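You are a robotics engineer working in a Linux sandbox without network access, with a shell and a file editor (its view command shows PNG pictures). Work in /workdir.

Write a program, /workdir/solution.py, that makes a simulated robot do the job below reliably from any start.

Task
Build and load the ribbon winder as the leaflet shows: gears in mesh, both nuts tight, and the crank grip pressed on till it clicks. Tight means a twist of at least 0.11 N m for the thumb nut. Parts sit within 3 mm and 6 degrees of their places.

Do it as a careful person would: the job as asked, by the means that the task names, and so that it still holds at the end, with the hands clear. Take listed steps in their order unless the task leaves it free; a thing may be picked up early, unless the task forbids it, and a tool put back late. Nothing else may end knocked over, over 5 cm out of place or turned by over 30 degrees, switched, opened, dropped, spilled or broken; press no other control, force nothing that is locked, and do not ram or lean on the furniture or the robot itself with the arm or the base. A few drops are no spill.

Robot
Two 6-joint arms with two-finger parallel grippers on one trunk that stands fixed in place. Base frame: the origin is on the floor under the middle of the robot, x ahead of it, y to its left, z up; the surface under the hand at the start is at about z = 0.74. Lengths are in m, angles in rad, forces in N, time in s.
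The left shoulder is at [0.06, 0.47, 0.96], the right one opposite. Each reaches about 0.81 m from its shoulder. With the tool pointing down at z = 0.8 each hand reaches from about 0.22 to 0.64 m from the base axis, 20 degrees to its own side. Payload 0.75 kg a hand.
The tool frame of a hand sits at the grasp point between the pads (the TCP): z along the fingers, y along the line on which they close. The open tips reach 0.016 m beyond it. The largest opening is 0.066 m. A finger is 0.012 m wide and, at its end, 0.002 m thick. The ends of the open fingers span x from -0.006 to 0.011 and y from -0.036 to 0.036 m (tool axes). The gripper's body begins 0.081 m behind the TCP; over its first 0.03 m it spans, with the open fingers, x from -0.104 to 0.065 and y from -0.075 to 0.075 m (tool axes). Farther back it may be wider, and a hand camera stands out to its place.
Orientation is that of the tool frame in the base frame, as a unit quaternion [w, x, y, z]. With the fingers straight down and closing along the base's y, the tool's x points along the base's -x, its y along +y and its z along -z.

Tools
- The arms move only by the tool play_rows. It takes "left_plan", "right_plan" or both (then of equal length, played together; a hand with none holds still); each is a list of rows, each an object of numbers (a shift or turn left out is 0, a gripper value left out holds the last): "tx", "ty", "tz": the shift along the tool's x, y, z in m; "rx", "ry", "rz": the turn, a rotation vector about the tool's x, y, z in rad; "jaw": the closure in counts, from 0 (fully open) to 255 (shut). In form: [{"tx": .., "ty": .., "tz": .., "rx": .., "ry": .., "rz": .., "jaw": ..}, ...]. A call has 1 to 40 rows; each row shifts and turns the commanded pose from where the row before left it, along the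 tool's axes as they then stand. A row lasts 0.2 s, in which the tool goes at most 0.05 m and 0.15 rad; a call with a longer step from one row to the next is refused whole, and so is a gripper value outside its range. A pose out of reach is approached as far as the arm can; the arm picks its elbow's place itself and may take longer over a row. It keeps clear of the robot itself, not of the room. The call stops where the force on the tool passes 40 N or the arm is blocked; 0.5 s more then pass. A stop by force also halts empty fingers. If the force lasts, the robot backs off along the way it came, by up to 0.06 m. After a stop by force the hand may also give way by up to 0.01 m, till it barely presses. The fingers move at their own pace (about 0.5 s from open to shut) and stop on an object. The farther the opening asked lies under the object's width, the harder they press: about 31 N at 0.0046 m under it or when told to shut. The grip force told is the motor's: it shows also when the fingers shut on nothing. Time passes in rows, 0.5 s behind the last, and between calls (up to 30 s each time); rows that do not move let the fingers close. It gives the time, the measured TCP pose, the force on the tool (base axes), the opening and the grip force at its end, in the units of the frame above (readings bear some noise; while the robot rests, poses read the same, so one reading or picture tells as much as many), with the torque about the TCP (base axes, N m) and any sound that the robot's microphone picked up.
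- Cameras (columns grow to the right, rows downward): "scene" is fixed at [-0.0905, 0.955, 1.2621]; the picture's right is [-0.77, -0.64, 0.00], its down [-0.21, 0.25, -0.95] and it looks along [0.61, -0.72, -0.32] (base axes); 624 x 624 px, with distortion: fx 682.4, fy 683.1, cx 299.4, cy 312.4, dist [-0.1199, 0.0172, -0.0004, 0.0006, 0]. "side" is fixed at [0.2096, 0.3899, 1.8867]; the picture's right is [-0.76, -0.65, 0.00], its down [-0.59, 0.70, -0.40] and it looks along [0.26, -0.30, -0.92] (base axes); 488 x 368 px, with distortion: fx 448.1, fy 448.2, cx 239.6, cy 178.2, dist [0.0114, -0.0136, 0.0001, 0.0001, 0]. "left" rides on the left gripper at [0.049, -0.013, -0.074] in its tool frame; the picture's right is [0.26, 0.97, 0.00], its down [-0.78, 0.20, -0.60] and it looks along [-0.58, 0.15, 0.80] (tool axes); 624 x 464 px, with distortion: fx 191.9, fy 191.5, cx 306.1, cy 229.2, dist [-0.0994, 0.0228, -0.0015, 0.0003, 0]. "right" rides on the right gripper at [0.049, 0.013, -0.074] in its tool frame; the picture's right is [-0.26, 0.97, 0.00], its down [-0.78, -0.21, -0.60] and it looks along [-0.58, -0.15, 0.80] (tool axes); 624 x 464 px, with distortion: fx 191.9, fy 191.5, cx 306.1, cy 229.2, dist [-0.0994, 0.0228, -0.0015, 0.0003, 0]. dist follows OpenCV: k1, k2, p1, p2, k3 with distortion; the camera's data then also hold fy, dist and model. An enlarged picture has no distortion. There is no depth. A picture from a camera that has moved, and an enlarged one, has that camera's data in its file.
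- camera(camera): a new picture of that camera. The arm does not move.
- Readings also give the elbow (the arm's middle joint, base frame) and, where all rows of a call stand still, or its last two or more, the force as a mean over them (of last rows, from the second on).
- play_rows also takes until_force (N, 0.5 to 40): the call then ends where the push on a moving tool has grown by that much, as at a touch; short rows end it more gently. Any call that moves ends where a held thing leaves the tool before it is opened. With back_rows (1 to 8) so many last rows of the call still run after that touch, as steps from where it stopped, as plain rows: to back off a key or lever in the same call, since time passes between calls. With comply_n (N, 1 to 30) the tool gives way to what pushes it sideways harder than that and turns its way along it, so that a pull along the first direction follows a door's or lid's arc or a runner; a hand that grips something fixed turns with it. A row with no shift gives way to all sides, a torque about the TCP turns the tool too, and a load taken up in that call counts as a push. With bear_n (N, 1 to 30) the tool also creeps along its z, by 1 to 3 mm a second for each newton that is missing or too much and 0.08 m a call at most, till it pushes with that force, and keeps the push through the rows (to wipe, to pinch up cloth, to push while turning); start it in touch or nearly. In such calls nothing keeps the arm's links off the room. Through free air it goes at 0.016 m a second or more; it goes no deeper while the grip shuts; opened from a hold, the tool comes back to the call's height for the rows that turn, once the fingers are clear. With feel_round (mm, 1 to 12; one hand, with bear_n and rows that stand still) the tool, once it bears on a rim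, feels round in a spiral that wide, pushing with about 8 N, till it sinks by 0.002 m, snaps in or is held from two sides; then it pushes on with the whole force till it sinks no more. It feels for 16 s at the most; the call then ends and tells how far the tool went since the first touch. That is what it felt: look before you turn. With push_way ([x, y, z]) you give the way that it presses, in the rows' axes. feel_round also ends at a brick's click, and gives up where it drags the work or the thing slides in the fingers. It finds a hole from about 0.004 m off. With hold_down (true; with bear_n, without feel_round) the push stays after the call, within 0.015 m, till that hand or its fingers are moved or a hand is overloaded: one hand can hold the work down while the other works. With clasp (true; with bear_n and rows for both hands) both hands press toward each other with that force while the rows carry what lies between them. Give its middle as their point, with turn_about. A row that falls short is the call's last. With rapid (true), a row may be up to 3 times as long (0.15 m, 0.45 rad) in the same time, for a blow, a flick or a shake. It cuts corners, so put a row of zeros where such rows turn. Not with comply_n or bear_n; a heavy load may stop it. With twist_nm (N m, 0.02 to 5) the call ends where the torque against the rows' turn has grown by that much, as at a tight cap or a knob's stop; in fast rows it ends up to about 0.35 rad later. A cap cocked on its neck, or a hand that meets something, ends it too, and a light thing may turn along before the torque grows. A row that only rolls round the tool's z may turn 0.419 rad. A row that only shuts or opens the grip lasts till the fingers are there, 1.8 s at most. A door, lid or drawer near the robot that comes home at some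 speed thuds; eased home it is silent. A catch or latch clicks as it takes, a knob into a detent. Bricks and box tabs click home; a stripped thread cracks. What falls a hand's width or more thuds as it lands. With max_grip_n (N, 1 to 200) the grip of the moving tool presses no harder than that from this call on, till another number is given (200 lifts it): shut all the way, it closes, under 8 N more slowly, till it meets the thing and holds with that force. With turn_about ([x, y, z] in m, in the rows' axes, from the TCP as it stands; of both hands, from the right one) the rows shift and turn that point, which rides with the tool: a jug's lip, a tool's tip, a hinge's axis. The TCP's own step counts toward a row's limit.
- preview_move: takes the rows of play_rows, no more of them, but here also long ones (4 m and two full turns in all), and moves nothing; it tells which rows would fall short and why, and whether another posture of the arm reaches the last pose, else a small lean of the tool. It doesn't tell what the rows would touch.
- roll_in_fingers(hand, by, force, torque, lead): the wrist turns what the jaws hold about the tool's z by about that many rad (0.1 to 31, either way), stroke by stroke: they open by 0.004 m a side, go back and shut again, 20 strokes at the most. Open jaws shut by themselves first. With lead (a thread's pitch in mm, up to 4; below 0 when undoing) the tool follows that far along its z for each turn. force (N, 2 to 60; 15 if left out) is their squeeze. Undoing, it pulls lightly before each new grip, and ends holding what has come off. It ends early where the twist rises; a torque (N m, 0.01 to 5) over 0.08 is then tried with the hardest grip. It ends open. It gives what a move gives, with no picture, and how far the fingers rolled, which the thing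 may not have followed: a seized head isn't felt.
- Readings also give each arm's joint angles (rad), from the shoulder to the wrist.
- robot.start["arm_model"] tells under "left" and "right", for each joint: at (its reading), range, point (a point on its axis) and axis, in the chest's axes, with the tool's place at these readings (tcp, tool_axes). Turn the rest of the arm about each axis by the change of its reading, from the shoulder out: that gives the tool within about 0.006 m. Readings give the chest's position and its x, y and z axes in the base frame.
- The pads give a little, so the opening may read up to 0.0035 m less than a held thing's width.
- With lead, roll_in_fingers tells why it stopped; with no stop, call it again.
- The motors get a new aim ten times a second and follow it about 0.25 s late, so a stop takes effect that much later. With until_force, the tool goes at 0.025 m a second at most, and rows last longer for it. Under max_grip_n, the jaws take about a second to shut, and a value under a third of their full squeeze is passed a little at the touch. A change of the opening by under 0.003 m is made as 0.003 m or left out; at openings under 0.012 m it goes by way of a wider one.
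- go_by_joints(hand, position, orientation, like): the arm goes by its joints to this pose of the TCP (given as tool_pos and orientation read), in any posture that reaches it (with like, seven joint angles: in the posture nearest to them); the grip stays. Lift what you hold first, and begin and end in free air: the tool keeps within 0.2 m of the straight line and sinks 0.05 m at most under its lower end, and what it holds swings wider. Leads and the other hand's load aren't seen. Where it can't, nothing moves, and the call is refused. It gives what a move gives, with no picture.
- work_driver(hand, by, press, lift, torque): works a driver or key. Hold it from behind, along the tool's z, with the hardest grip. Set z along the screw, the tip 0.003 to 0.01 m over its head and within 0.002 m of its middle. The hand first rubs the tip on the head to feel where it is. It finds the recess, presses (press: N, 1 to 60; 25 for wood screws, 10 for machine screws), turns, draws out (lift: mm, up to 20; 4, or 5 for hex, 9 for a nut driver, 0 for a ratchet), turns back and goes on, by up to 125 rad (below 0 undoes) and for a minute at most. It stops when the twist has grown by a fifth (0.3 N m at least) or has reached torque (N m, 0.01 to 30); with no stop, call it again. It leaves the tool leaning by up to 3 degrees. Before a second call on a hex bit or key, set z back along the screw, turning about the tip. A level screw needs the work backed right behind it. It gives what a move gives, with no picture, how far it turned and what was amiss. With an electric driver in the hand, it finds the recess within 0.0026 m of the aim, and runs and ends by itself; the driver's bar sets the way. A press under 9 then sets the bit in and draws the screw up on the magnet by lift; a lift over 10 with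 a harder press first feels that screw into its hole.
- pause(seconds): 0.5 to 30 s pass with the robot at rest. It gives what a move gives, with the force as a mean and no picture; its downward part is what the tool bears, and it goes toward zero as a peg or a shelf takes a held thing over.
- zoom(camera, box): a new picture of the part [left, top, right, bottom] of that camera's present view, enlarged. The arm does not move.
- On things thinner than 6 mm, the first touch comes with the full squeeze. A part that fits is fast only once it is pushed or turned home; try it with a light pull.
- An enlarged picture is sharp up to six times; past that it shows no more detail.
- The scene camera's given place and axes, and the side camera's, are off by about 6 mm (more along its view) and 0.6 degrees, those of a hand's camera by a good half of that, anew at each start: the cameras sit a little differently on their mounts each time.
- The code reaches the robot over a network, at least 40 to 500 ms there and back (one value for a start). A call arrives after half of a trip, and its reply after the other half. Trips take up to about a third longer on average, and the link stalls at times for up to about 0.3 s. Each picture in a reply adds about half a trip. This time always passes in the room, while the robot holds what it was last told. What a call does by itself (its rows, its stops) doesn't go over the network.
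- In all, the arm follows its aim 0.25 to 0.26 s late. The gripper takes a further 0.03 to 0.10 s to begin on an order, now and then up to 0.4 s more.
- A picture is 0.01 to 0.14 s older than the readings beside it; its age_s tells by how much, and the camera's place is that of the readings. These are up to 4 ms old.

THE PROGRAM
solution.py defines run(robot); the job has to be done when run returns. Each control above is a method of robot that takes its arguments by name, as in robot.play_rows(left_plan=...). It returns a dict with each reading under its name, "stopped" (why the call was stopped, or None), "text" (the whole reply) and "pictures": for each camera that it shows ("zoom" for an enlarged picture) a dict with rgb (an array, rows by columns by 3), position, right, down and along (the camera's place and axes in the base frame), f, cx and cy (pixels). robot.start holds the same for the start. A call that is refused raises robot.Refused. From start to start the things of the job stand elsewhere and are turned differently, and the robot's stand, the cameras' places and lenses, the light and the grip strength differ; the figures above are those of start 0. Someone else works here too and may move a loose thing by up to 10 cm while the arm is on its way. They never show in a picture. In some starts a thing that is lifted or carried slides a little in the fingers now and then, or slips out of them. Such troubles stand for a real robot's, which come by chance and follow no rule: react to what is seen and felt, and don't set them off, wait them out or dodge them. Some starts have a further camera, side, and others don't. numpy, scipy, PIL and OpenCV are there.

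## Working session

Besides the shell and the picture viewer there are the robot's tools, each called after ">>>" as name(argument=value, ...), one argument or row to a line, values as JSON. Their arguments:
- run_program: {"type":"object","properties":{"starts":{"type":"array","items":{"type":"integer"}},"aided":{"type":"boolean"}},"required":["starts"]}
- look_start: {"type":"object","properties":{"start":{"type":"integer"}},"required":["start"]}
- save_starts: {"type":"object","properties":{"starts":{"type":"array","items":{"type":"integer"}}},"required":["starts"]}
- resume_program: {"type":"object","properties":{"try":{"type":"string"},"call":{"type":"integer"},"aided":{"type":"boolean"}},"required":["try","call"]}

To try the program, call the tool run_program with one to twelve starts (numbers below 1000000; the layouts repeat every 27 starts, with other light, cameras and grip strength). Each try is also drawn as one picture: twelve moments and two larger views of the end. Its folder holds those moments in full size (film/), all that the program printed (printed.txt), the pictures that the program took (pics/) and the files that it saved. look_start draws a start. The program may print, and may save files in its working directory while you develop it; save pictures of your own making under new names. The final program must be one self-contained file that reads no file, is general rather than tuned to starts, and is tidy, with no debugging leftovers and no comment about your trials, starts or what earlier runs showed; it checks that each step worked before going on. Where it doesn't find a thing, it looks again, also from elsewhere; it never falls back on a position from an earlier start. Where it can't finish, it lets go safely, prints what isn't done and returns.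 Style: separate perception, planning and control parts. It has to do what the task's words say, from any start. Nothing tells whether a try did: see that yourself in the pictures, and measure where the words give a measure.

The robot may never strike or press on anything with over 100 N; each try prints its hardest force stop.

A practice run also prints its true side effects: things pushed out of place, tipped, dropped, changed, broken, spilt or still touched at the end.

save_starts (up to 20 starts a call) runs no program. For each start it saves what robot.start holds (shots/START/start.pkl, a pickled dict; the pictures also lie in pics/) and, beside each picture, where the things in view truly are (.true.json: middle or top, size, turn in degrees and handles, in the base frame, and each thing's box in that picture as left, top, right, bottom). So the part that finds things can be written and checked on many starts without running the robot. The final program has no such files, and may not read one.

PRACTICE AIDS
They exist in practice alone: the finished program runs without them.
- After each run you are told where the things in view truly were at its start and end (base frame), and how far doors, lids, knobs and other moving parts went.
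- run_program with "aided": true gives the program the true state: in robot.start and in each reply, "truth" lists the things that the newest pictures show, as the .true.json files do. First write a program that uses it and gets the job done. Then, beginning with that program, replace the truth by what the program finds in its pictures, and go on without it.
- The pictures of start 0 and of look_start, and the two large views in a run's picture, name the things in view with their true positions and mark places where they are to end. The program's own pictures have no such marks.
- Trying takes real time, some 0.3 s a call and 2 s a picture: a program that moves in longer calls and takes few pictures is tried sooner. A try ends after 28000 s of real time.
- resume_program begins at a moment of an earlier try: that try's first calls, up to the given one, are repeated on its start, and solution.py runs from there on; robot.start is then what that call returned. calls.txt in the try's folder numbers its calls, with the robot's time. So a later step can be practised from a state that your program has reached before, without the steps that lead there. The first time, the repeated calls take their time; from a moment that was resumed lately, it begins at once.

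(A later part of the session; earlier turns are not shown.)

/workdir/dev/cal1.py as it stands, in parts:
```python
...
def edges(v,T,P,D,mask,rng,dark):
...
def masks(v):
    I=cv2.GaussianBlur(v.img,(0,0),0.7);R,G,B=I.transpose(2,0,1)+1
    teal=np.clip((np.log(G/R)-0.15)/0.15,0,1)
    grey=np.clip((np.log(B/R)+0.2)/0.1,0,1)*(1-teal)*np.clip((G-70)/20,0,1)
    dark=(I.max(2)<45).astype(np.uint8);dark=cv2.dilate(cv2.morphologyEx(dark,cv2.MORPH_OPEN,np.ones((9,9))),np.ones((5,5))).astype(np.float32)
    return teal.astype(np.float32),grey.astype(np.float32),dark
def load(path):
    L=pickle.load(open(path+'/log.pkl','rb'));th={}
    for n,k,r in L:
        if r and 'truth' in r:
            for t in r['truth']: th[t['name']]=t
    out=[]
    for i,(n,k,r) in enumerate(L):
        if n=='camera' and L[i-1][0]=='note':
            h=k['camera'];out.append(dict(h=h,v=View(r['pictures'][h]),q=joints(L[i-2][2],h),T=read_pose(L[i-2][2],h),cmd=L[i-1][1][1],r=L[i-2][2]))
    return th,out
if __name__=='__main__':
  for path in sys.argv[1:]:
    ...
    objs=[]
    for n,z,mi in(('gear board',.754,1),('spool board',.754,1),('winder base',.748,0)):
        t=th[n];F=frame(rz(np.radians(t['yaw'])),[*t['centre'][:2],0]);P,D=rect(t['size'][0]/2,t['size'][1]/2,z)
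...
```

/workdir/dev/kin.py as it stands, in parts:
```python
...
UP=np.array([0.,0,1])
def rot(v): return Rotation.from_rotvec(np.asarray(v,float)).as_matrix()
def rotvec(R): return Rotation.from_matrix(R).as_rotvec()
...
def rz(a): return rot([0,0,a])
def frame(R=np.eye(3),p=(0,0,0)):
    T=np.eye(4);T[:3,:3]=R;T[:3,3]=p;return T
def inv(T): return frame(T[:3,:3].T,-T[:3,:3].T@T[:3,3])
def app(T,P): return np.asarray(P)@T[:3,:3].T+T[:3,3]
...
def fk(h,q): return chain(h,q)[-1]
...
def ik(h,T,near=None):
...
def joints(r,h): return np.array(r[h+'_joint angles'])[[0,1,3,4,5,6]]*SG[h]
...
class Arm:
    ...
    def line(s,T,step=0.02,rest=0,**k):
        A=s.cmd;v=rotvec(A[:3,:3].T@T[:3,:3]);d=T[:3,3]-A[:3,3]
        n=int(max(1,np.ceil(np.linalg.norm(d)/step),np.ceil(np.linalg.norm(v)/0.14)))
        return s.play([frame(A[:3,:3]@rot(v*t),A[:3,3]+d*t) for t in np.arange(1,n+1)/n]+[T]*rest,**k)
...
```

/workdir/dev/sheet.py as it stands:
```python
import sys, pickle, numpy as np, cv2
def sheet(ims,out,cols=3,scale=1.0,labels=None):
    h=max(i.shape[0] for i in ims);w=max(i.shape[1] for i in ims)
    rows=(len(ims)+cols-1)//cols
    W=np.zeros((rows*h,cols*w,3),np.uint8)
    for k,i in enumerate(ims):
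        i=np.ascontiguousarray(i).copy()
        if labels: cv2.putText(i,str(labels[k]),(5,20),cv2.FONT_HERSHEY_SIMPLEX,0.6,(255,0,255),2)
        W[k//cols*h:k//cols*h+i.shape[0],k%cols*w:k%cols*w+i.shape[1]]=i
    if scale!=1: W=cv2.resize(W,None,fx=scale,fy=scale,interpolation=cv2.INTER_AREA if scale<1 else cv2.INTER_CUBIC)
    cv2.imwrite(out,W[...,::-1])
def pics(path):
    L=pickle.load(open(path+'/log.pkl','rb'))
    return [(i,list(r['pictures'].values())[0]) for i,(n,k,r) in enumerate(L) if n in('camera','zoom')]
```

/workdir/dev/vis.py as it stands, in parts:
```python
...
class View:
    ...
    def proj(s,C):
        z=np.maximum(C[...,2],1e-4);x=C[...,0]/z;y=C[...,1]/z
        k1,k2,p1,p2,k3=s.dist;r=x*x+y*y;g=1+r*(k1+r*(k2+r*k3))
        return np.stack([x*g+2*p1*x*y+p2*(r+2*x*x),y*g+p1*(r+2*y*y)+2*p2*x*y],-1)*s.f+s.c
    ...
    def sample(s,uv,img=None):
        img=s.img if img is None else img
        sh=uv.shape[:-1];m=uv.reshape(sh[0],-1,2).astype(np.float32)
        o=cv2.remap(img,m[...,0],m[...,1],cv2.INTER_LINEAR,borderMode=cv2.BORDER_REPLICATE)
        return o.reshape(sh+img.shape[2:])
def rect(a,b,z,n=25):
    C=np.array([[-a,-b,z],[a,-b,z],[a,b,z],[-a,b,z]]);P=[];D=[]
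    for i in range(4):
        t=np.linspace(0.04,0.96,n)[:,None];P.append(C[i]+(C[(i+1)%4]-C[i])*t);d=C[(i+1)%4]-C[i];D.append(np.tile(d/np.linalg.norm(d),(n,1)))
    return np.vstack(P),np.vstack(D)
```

View /tmp/g13a.png

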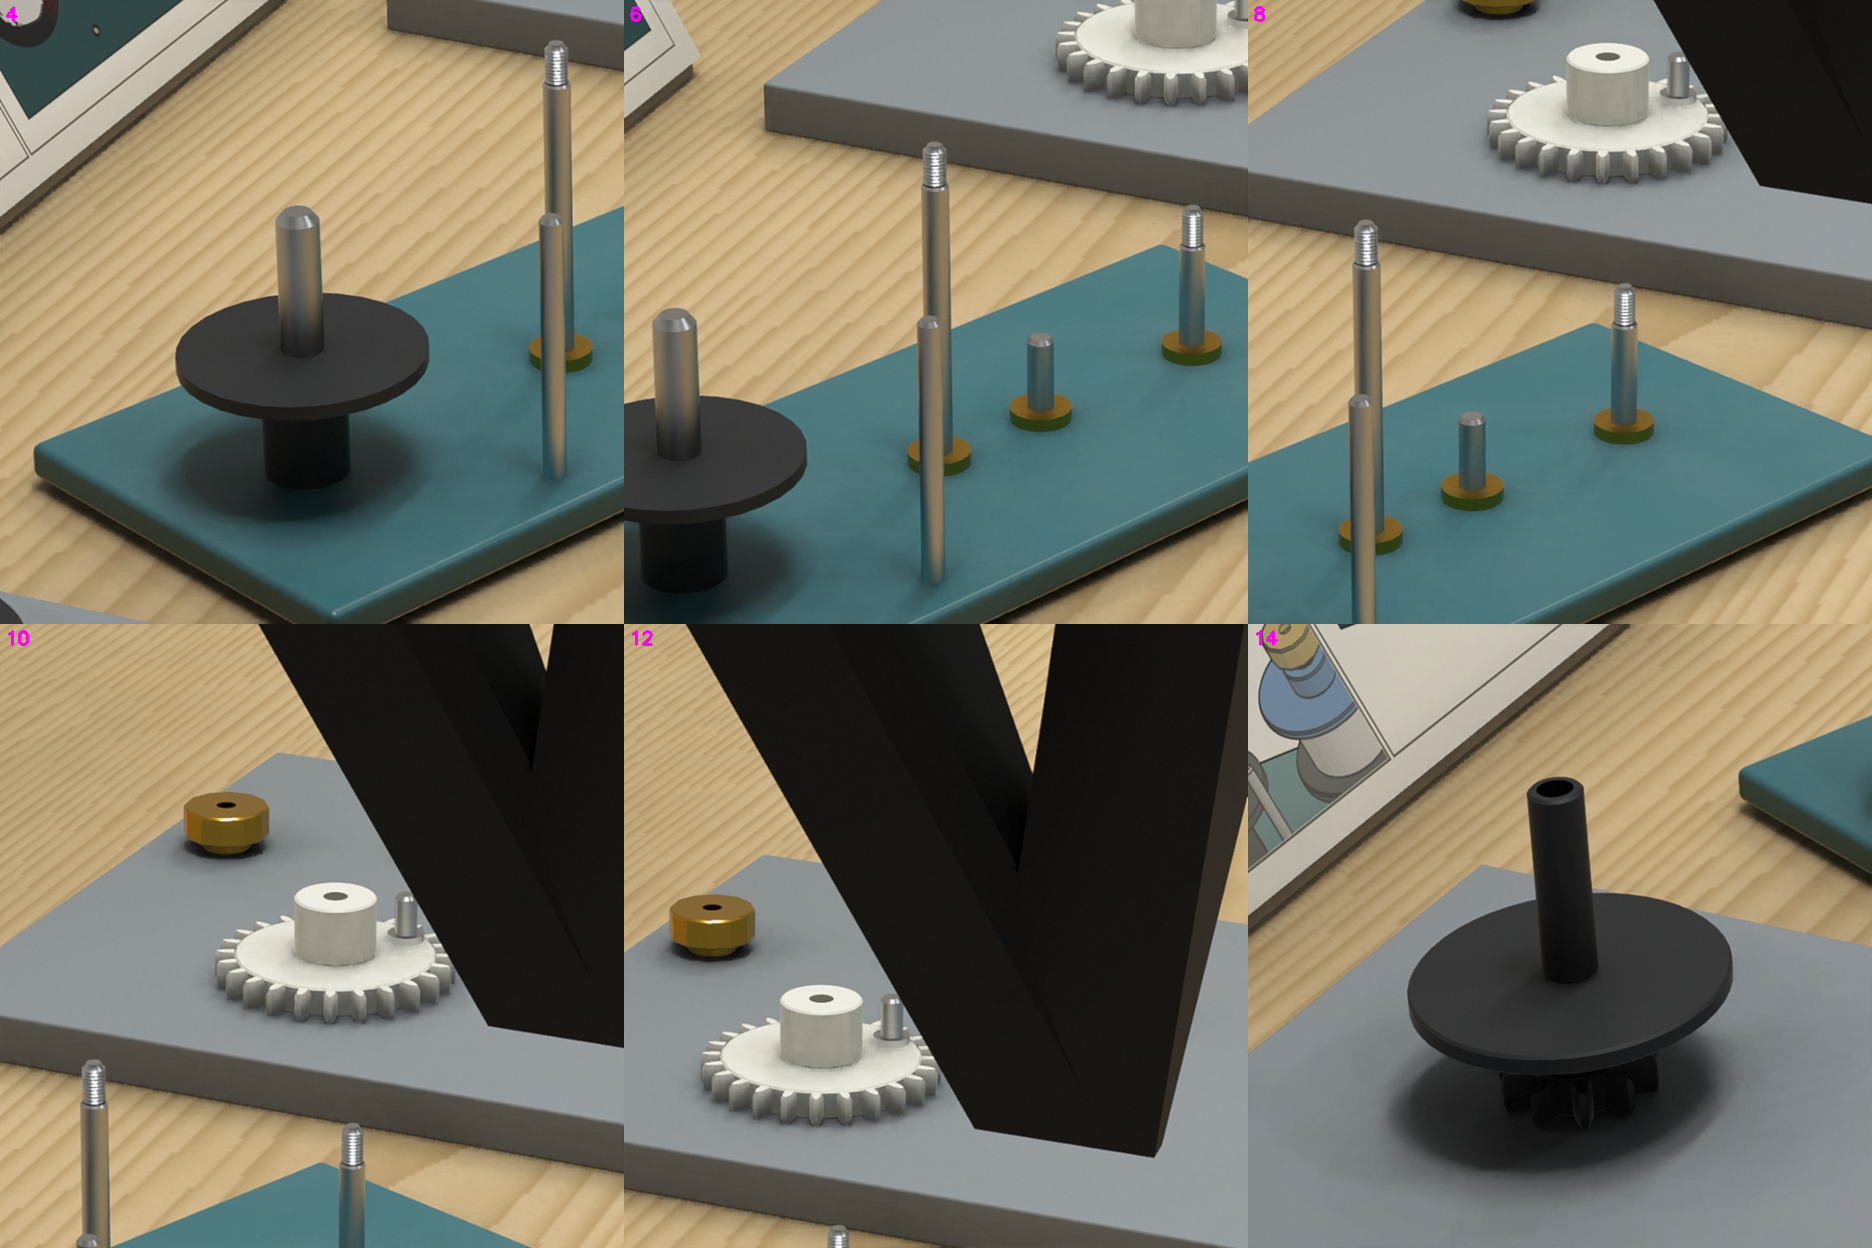

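View /tmp/g13b.png

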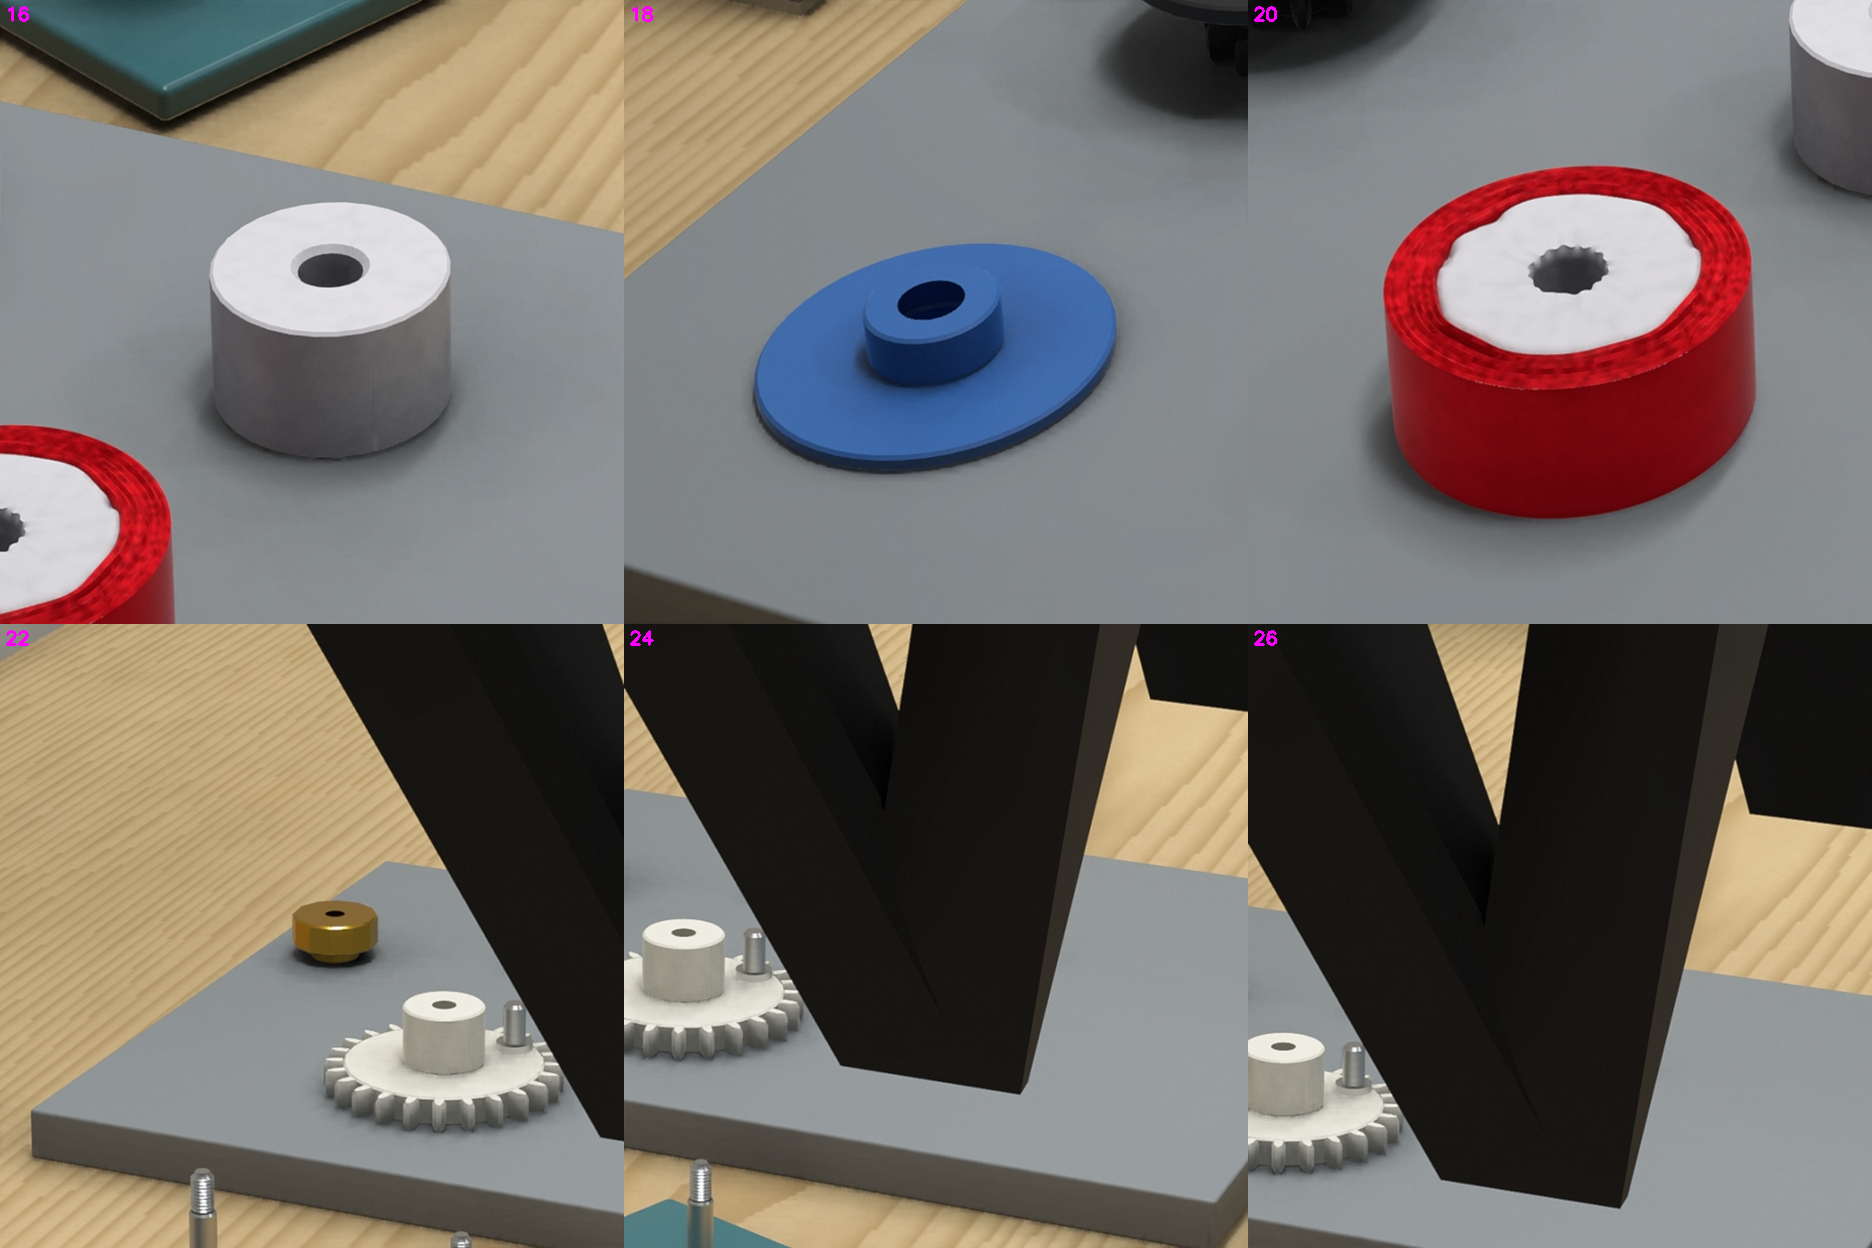

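```bash
cd /workdir; python3 - <<'EOF'
import sys; sys.path.insert(0,'/workdir/dev')
from sheet import *
P=pics(f'/workdir/runs/005_start6');Q=pics(f'/workdir/runs/005_start7');R=pics(f'/workdir/runs/005_start3')
sheet([p['rgb'] for i,p in [P[3],P[4],P[11],Q[9],Q[10],Q[11]]],f'/tmp/a.png',3,1)
EOF
python3 - <<'EOF'
import sys,pickle; sys.path.insert(0,'/workdir/dev')
from kin import *
np.set_printoptions(suppress=True,linewidth=170,precision=1)
L=pickle.load(open('/workdir/runs/005_start3/log.pkl','rb'))
for i,(n,k,r) in enumerate(L):
    if n=='note' and k[0]=='q':
        qc=ik('right',fk('right',k[2]))
        print(k[1],*[(qc-joints(L[i+d][2],'right'))*1000 for d in(-1,1,2)],L[i-1][2]['right_wrist_force'])
EOF
```

```text
0 [  6.1  11.8 -13.8   3.    5.6   2. ] [  6.1  11.8 -13.8   3.    5.6   2. ] [  5.1  11.8 -11.8   3.    5.6   2. ] [-2.7, -5.2, -0.1]
0 [-0.9  9.8 -6.8  3.   1.6  3. ] [ 0.1  7.8 -6.8  3.   1.6  2. ] [ 0.1  7.8 -6.8  3.   3.6  2. ] [-5.6, -6.7, -0.5]
0 [-3.9  7.8 -4.8  3.  -3.4  0. ] [-3.9  7.8 -2.8  2.  -3.4  0. ] [-1.9  6.8 -0.8  2.  -3.4  0. ] [-3.9, -4.8, -0.8]
0 [ 2.1  6.8 -0.8  2.  -1.4  0. ] [ 0.1  6.8 -2.8  2.  -1.4  0. ] [ 0.1  6.8 -2.8  2.  -1.4  0. ] [3.2, 3.8, 1.2]
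1 [ 0.1 19.8 -4.8  2.   1.6 -0. ] [ 0.1 15.8 -4.8  5.   1.6 -0. ] [ 0.1 13.8 -6.8  5.   1.6 -0. ] [1.1, 1.6, 2.4]
1 [  0.1 -21.2 -11.8   5.    5.6   0. ] [  0.1 -19.2 -13.8   5.    5.6   0. ] [  0.1 -18.2 -13.8   5.    5.6   0. ] [5.5, 5.6, -1.0]
1 [  0.1 -24.2 -13.8   3.    3.6  -0. ] [  0.1 -20.2 -13.8   3.    5.6  -0. ] [  0.1 -18.2 -14.8   3.    5.6  -0. ] [3.4, 5.3, -2.4]
1 [  0.1  20.8 -14.8   5.    5.6   0. ] [  0.1  18.8 -14.8   7.    5.6   0. ] [  0.1  16.8 -14.8   7.    5.6   0. ] [-2.1, -3.7, 0.6]
2 [ 0.1 14.8 -0.8  3.   5.6 -0. ] [ 0.1 14.8 -1.8  3.   5.6 -0. ] [ 0.1 14.8 -3.8  3.   5.6 -0. ] [-0.3, 1.5, 2.4]
2 [  0.1   9.8 -11.8   5.    1.6   0. ] [ 0.1  9.8 -7.8  5.   1.6  0. ] [ 0.1  7.8 -7.8  5.   1.6  0. ] [-5.9, -6.9, -0.7]
2 [  0.1   7.8 -20.8   5.    1.6   0. ] [  0.1   7.8 -17.8   5.    1.6   0. ] [  0.1   7.8 -15.8   5.    1.6   0. ] [-3.2, -5.4, -0.6]
2 [ 0.1  7.8 -0.8  7.   3.6 -2. ] [-0.9  7.8 -0.8  7.   1.6 -2. ] [-0.9  6.8 -2.8  7.   1.6 -2. ] [3.0, 2.4, 3.0]
3 [-0.9  6.8 -2.8 13.   1.6 -3. ] [-0.9  6.8 -0.8 11.   1.6 -3. ] [-0.9  4.8 -0.8 11.   1.6 -3. ] [-1.9, -3.8, 0.4]
3 [-0.9  4.8 -0.8 -2.   1.6 -3. ] [-0.9  4.8 -0.8  0.   1.6 -3. ] [-0.9  4.8  0.2  0.   1.6 -3. ] [-3.0, -3.5, 0.0]
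3 [-0.9  2.8  0.2 -2.  -1.4 -2. ] [-0.9  2.8  2.2 -1.  -3.4 -2. ] [ 0.1  0.8  4.2  1.  -3.4 -2. ] [-6.2, -7.8, 0.2]
3 [ 0.1  0.8  4.2 12.  -3.4 -2. ] [-0.9  0.8  4.2 10.  -3.4 -2. ] [-0.9  0.8  4.2  9.  -3.4 -2. ] [0.6, -0.6, 1.7]
4 [-0.9  0.8  4.2  7.   5.6 -2. ] [-0.9  0.8  4.2  7.   5.6 -2. ] [-0.9  0.8  2.2  7.   5.6 -2. ] [0.0, -0.5, 0.9]
4 [ -0.9  -0.2   2.2   5.  -14.4   0. ] [ -0.9  -0.2   4.2   5.  -12.4   0. ] [ -0.9  -0.2   6.2   5.  -12.4   0. ] [-3.4, -3.3, 0.5]
4 [-0.9 -0.2  6.2  3.  -9.4  0. ] [-0.9 -0.2  6.2  3.  -7.4  0. ] [-0.9 -0.2  6.2  3.  -7.4  0. ] [1.2, 0.0, -0.2]
4 [-0.9 -0.2  2.2  5.   8.6 -2. ] [-0.9 -0.2  0.2  5.   8.6 -2. ] [-0.9 -0.2 -0.8  5.   6.6 -2. ] [3.7, 3.6, -0.1]
5 [-0.9 -0.2 -0.8  5.   1.6  1. ] [-0.9 -0.2 -0.8  5.   1.6 -1. ] [-0.9 -2.2 -0.8  5.  -0.4 -1. ] [0.0, -1.6, -0.2]
5 [-0.9 -2.2 -0.8  5.  -0.4 -3. ] [-0.9 -2.2 -0.8  5.  -0.4 -2. ] [-0.9 -2.2  0.2  5.  -1.4 -2. ] [-1.8, -1.7, -1.4]
5 [ -0.9  -2.2   0.2   5.   -1.4 -11. ] [-0.9 -2.2  0.2  5.  -3.4 -9. ] [-0.9 -2.2  2.2  5.  -3.4 -9. ] [-3.0, -4.8, -0.7]
5 [-0.9 -2.2  2.2  5.  -5.4 -2. ] [-0.9 -2.2  4.2  5.  -5.4 -2. ] [-0.9 -2.2  4.2  5.  -5.4 -2. ] [-2.8, -3.9, -0.8]
```

View /tmp/a.png

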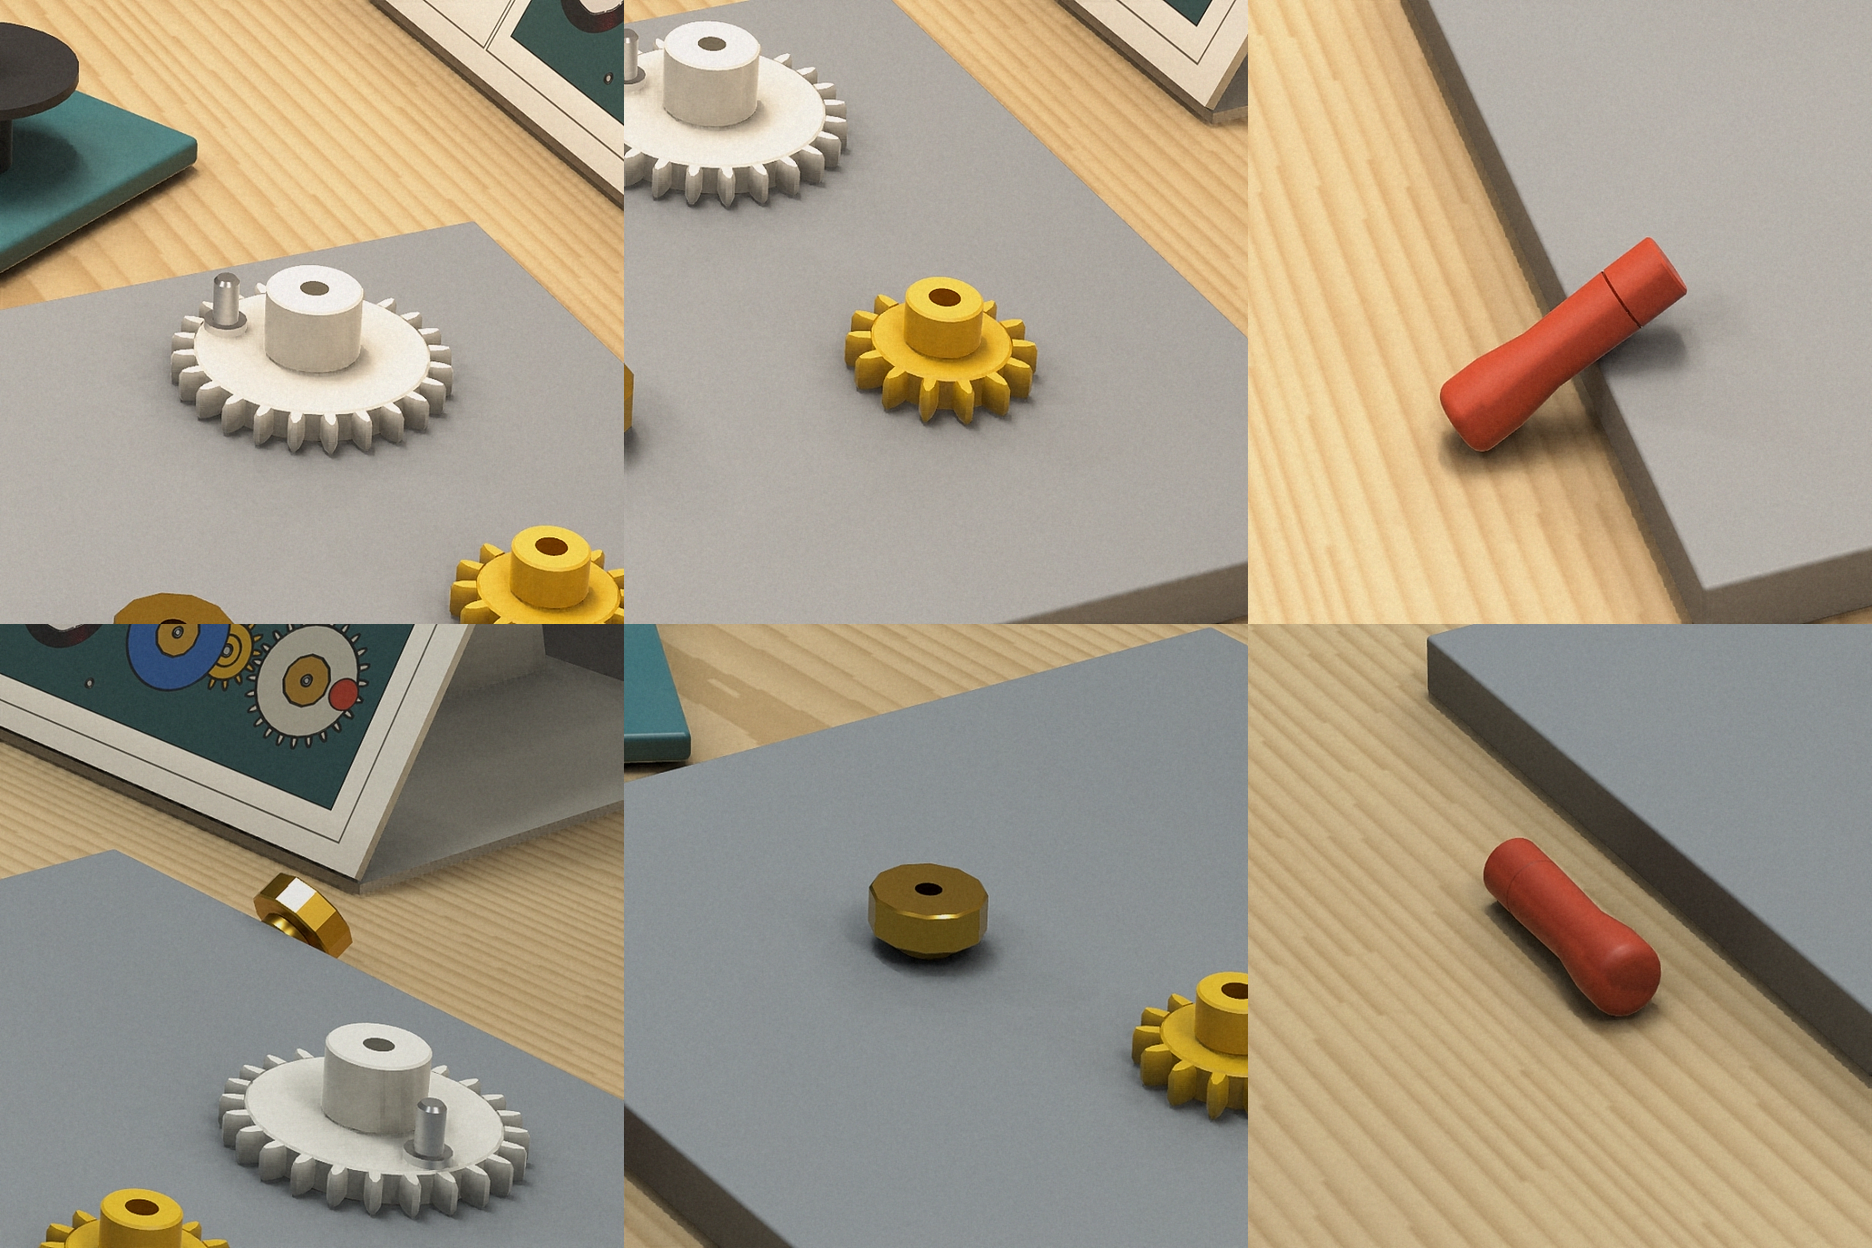

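```bash
cd /workdir; cat > dev/geo.py <<'EOF'
import sys,pickle; sys.path.insert(0,'/workdir/dev')
from vis import *; from sheet import *
from cal1 import edges,masks
from scipy.optimize import least_squares
np.set_printoptions(suppress=True,linewidth=170,precision=2)
def scene(st):
    L=pickle.load(open(f'/workdir/runs/005_start{st}/log.pkl','rb'))
    Z=[(L[i-1][1],View(r['pictures']['zoom'])) for i,(n,k,r) in enumerate(L) if n=='zoom']
    v=[View(r['pictures']['scene']) for n,k,r in L if n=='camera'][0]
    th={}
    for n,k,r in L:
        if r and 'truth' in r:
            for t in r['truth']: th[t['name']]=t
    objs=[]
    for n,z,mi in(('gear board',.754,1),('spool board',.754,1)):
        t=th[n];F=frame(rz(np.radians(t['yaw'])),[*t['centre'][:2],0]);P,D=rect(t['size'][0]/2,t['size'][1]/2,z,60)
        objs.append((app(F,P),D@F[:3,:3].T,mi))
    M=masks(v);T=v.T.copy()
    for rng in(14,10,6,4,3,3):
        E=[edges(v,T,P,D,M[mi],rng,M[2]) for P,D,mi in objs]
        PP=np.vstack([P[e[0]] for (P,D,mi),e in zip(objs,E)]);U=np.vstack([e[1][e[0]] for e in E]);N=np.vstack([e[2][e[0]] for e in E])
        mk=lambda x:T@frame(rot(x[:3]),x[3:])
        def res(x): return np.r_[((v.proj(app(inv(mk(x)),PP))-U)*N).sum(1), (mk(x)[:3,3]-v.T[:3,3])*100]
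        s=least_squares(res,np.zeros(6),loss='cauchy',f_scale=rng/6,x_scale=[1,1,1,.2,.2,.2]);T=mk(s.x)
    print(st,len(PP),np.median(np.abs(s.fun)),(T[:3,3]-v.T[:3,3])*1000,np.degrees(rotvec(T[:3,:3]@v.T[:3,:3].T)))
    for n,z in Z: z.T=T@inv(v.T)@z.T
    return th,Z,v,T
def side(z,c,w=0.04,z0=0.735,z1=0.835,s=10):
    "resample the vertical plane through c that faces the camera"
    d=c[:2]-z.T[:2,3];d/=np.linalg.norm(d);e=np.array([d[1],-d[0],0])
    a=np.arange(-w,w,1e-3/s);b=np.arange(z1,z0,-1e-3/s)
    P=np.r_[c[:2],0]+a[None,:,None]*e+b[:,None,None]*UP
    return z.sample(z.proj(app(inv(z.T),P))).astype(np.uint8)
def top(z,F,h,a,b,s=6):
    x=np.arange(-a,a,1e-3/s);y=np.arange(b,-b,-1e-3/s)
    P=np.stack(np.broadcast_arrays(x[None],y[:,None],h),-1)
    uv=z.proj(app(inv(z.T)@F,P));im=z.sample(uv);ok=((uv>0)&(uv<z.rgb.shape[1::-1])).all(-1)
    return im,ok
if __name__=='__main__':
    out=[]
    for st in(3,6,13,7):
        th,Z,v,T=scene(st);t=th['winder base'];F=frame(rz(np.radians(t['yaw'])),[*t['centre'][:2],0.74])
        acc=0;n=0
        for k in range(3):
            im,ok=top(Z[k][1],F,0.0125,0.125,0.06,4);acc=acc+im*ok[...,None];n=n+ok
        im=(acc/np.maximum(n,1)[...,None]).astype(np.uint8)
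        for x in range(-120,121,10): cv2.line(im,(500+x*4,235 if x else 0),(500+x*4,245),(255,0,255))
        out.append(im)
    sheet(out,'/tmp/a.png',2,0.95)
EOF
python3 dev/geo.py
```

```text
3 277 0.05535534924502476 [ 1.73 -4.07 -1.47] [-0.16  0.03 -0.07]
6 462 0.08423679763253893 [ 2.19  4.22 -1.88] [ 0.39  0.21 -0.25]
13 420 0.08957469574336435 [  8.46 -14.03  -3.72] [0.01 0.44 0.27]
7 463 0.13563070034060026 [-3.66 -7.06  0.46] [ 0.16  0.19 -0.14]
```

View /tmp/a.png

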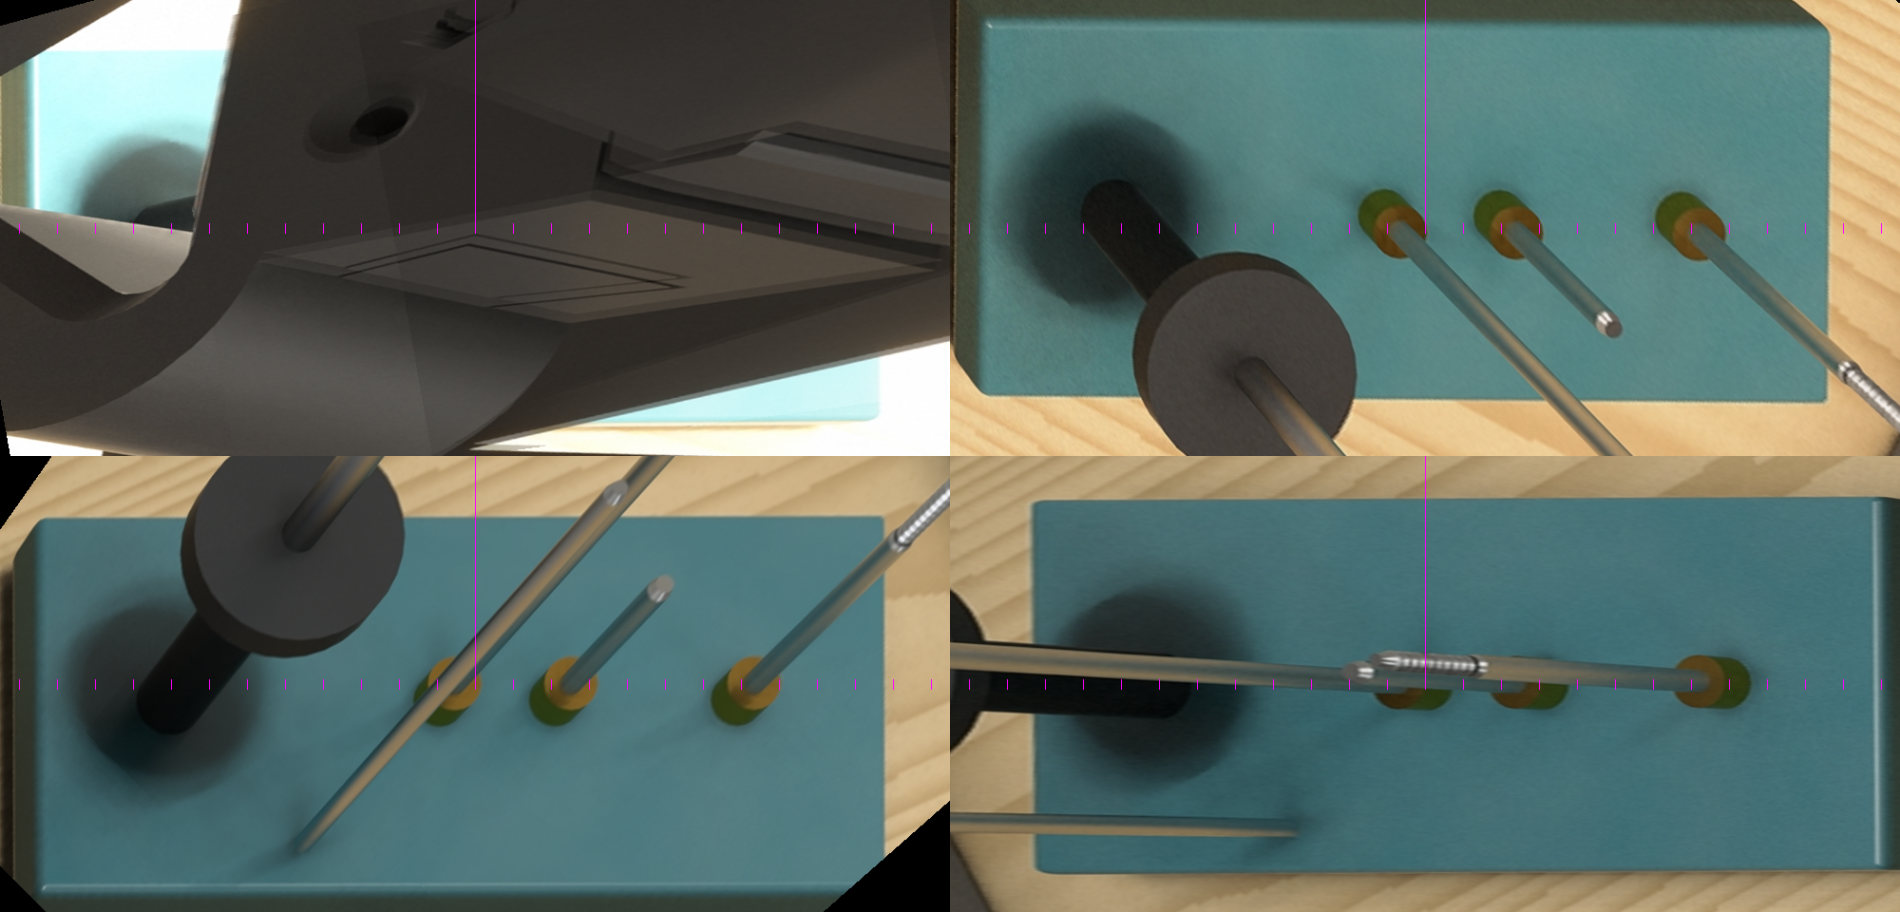

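```bash
cd /workdir; cat > dev/geo2.py <<'EOF'
import sys; sys.path.insert(0,'/workdir/dev')
from geo import *
def grid(im,w,z0,z1,s,zb):
    im=im.copy()
    for z in range(0,200,2):
        y=int(round((z1-zb-z/1000)*1000*s))
        if 0<=y<im.shape[0]:
            cv2.line(im,(0,y),(25 if z%10==0 else 10,y),(255,0,255)); c=im.shape[1]//2; cv2.line(im,(c-(5 if z%10==0 else 1),y),(c+(5 if z%10==0 else 1),y),(255,0,255))
            if z%10==0: cv2.putText(im,str(z),(27,y+4),0,0.4,(255,0,255))
    return im
th,Z,v,T=scene(13);t=th['winder base'];F=frame(rz(np.radians(t['yaw'])),[*t['centre'][:2],0.74])
out=[]
for k,x,y,w in((0,-77,0,.032),(1,-6.2,0,.012),(1,24.3,0,.012),(2,72.3,0,.012),(0,-41,-38,.012)):
    out.append(grid(side(Z[k][1],app(F,[x/1000,y/1000,0]),w,0.74,0.835),w,.74,.835,10,.74))
a=np.hstack(out);cv2.imwrite('/tmp/a.png',a[...,::-1])
out=[]
for k,w in((3,.036),(5,.032),(6,.024),(7,.032),(8,.032),(9,.016)):
    out.append(grid(side(Z[k][1],Z[k][0][1],w,0.738,0.825,8),w,.738,.825,8,.754))
th,Z,v,T=scene(7)
for k,w in((3,.036),(4,.024),(10,.016)):
    out.append(grid(side(Z[k][1],Z[k][0][1],w,0.738,0.825,8),w,.738,.825,8,.754))
a=np.hstack(out[:4]);b=np.hstack(out[4:]);W=max(a.shape[1],b.shape[1])
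cv2.imwrite('/tmp/b.png',np.vstack([np.pad(a,((0,0),(0,W-a.shape[1]),(0,0))),np.pad(b[250:],((0,0),(0,W-b.shape[1]),(0,0)))])[...,::-1])
EOF
python3 dev/geo2.py
```

```text
13 420 0.08957469574336435 [  8.46 -14.03  -3.72] [0.01 0.44 0.27]
7 463 0.13563070034060026 [-3.66 -7.06  0.46] [ 0.16  0.19 -0.14]
```

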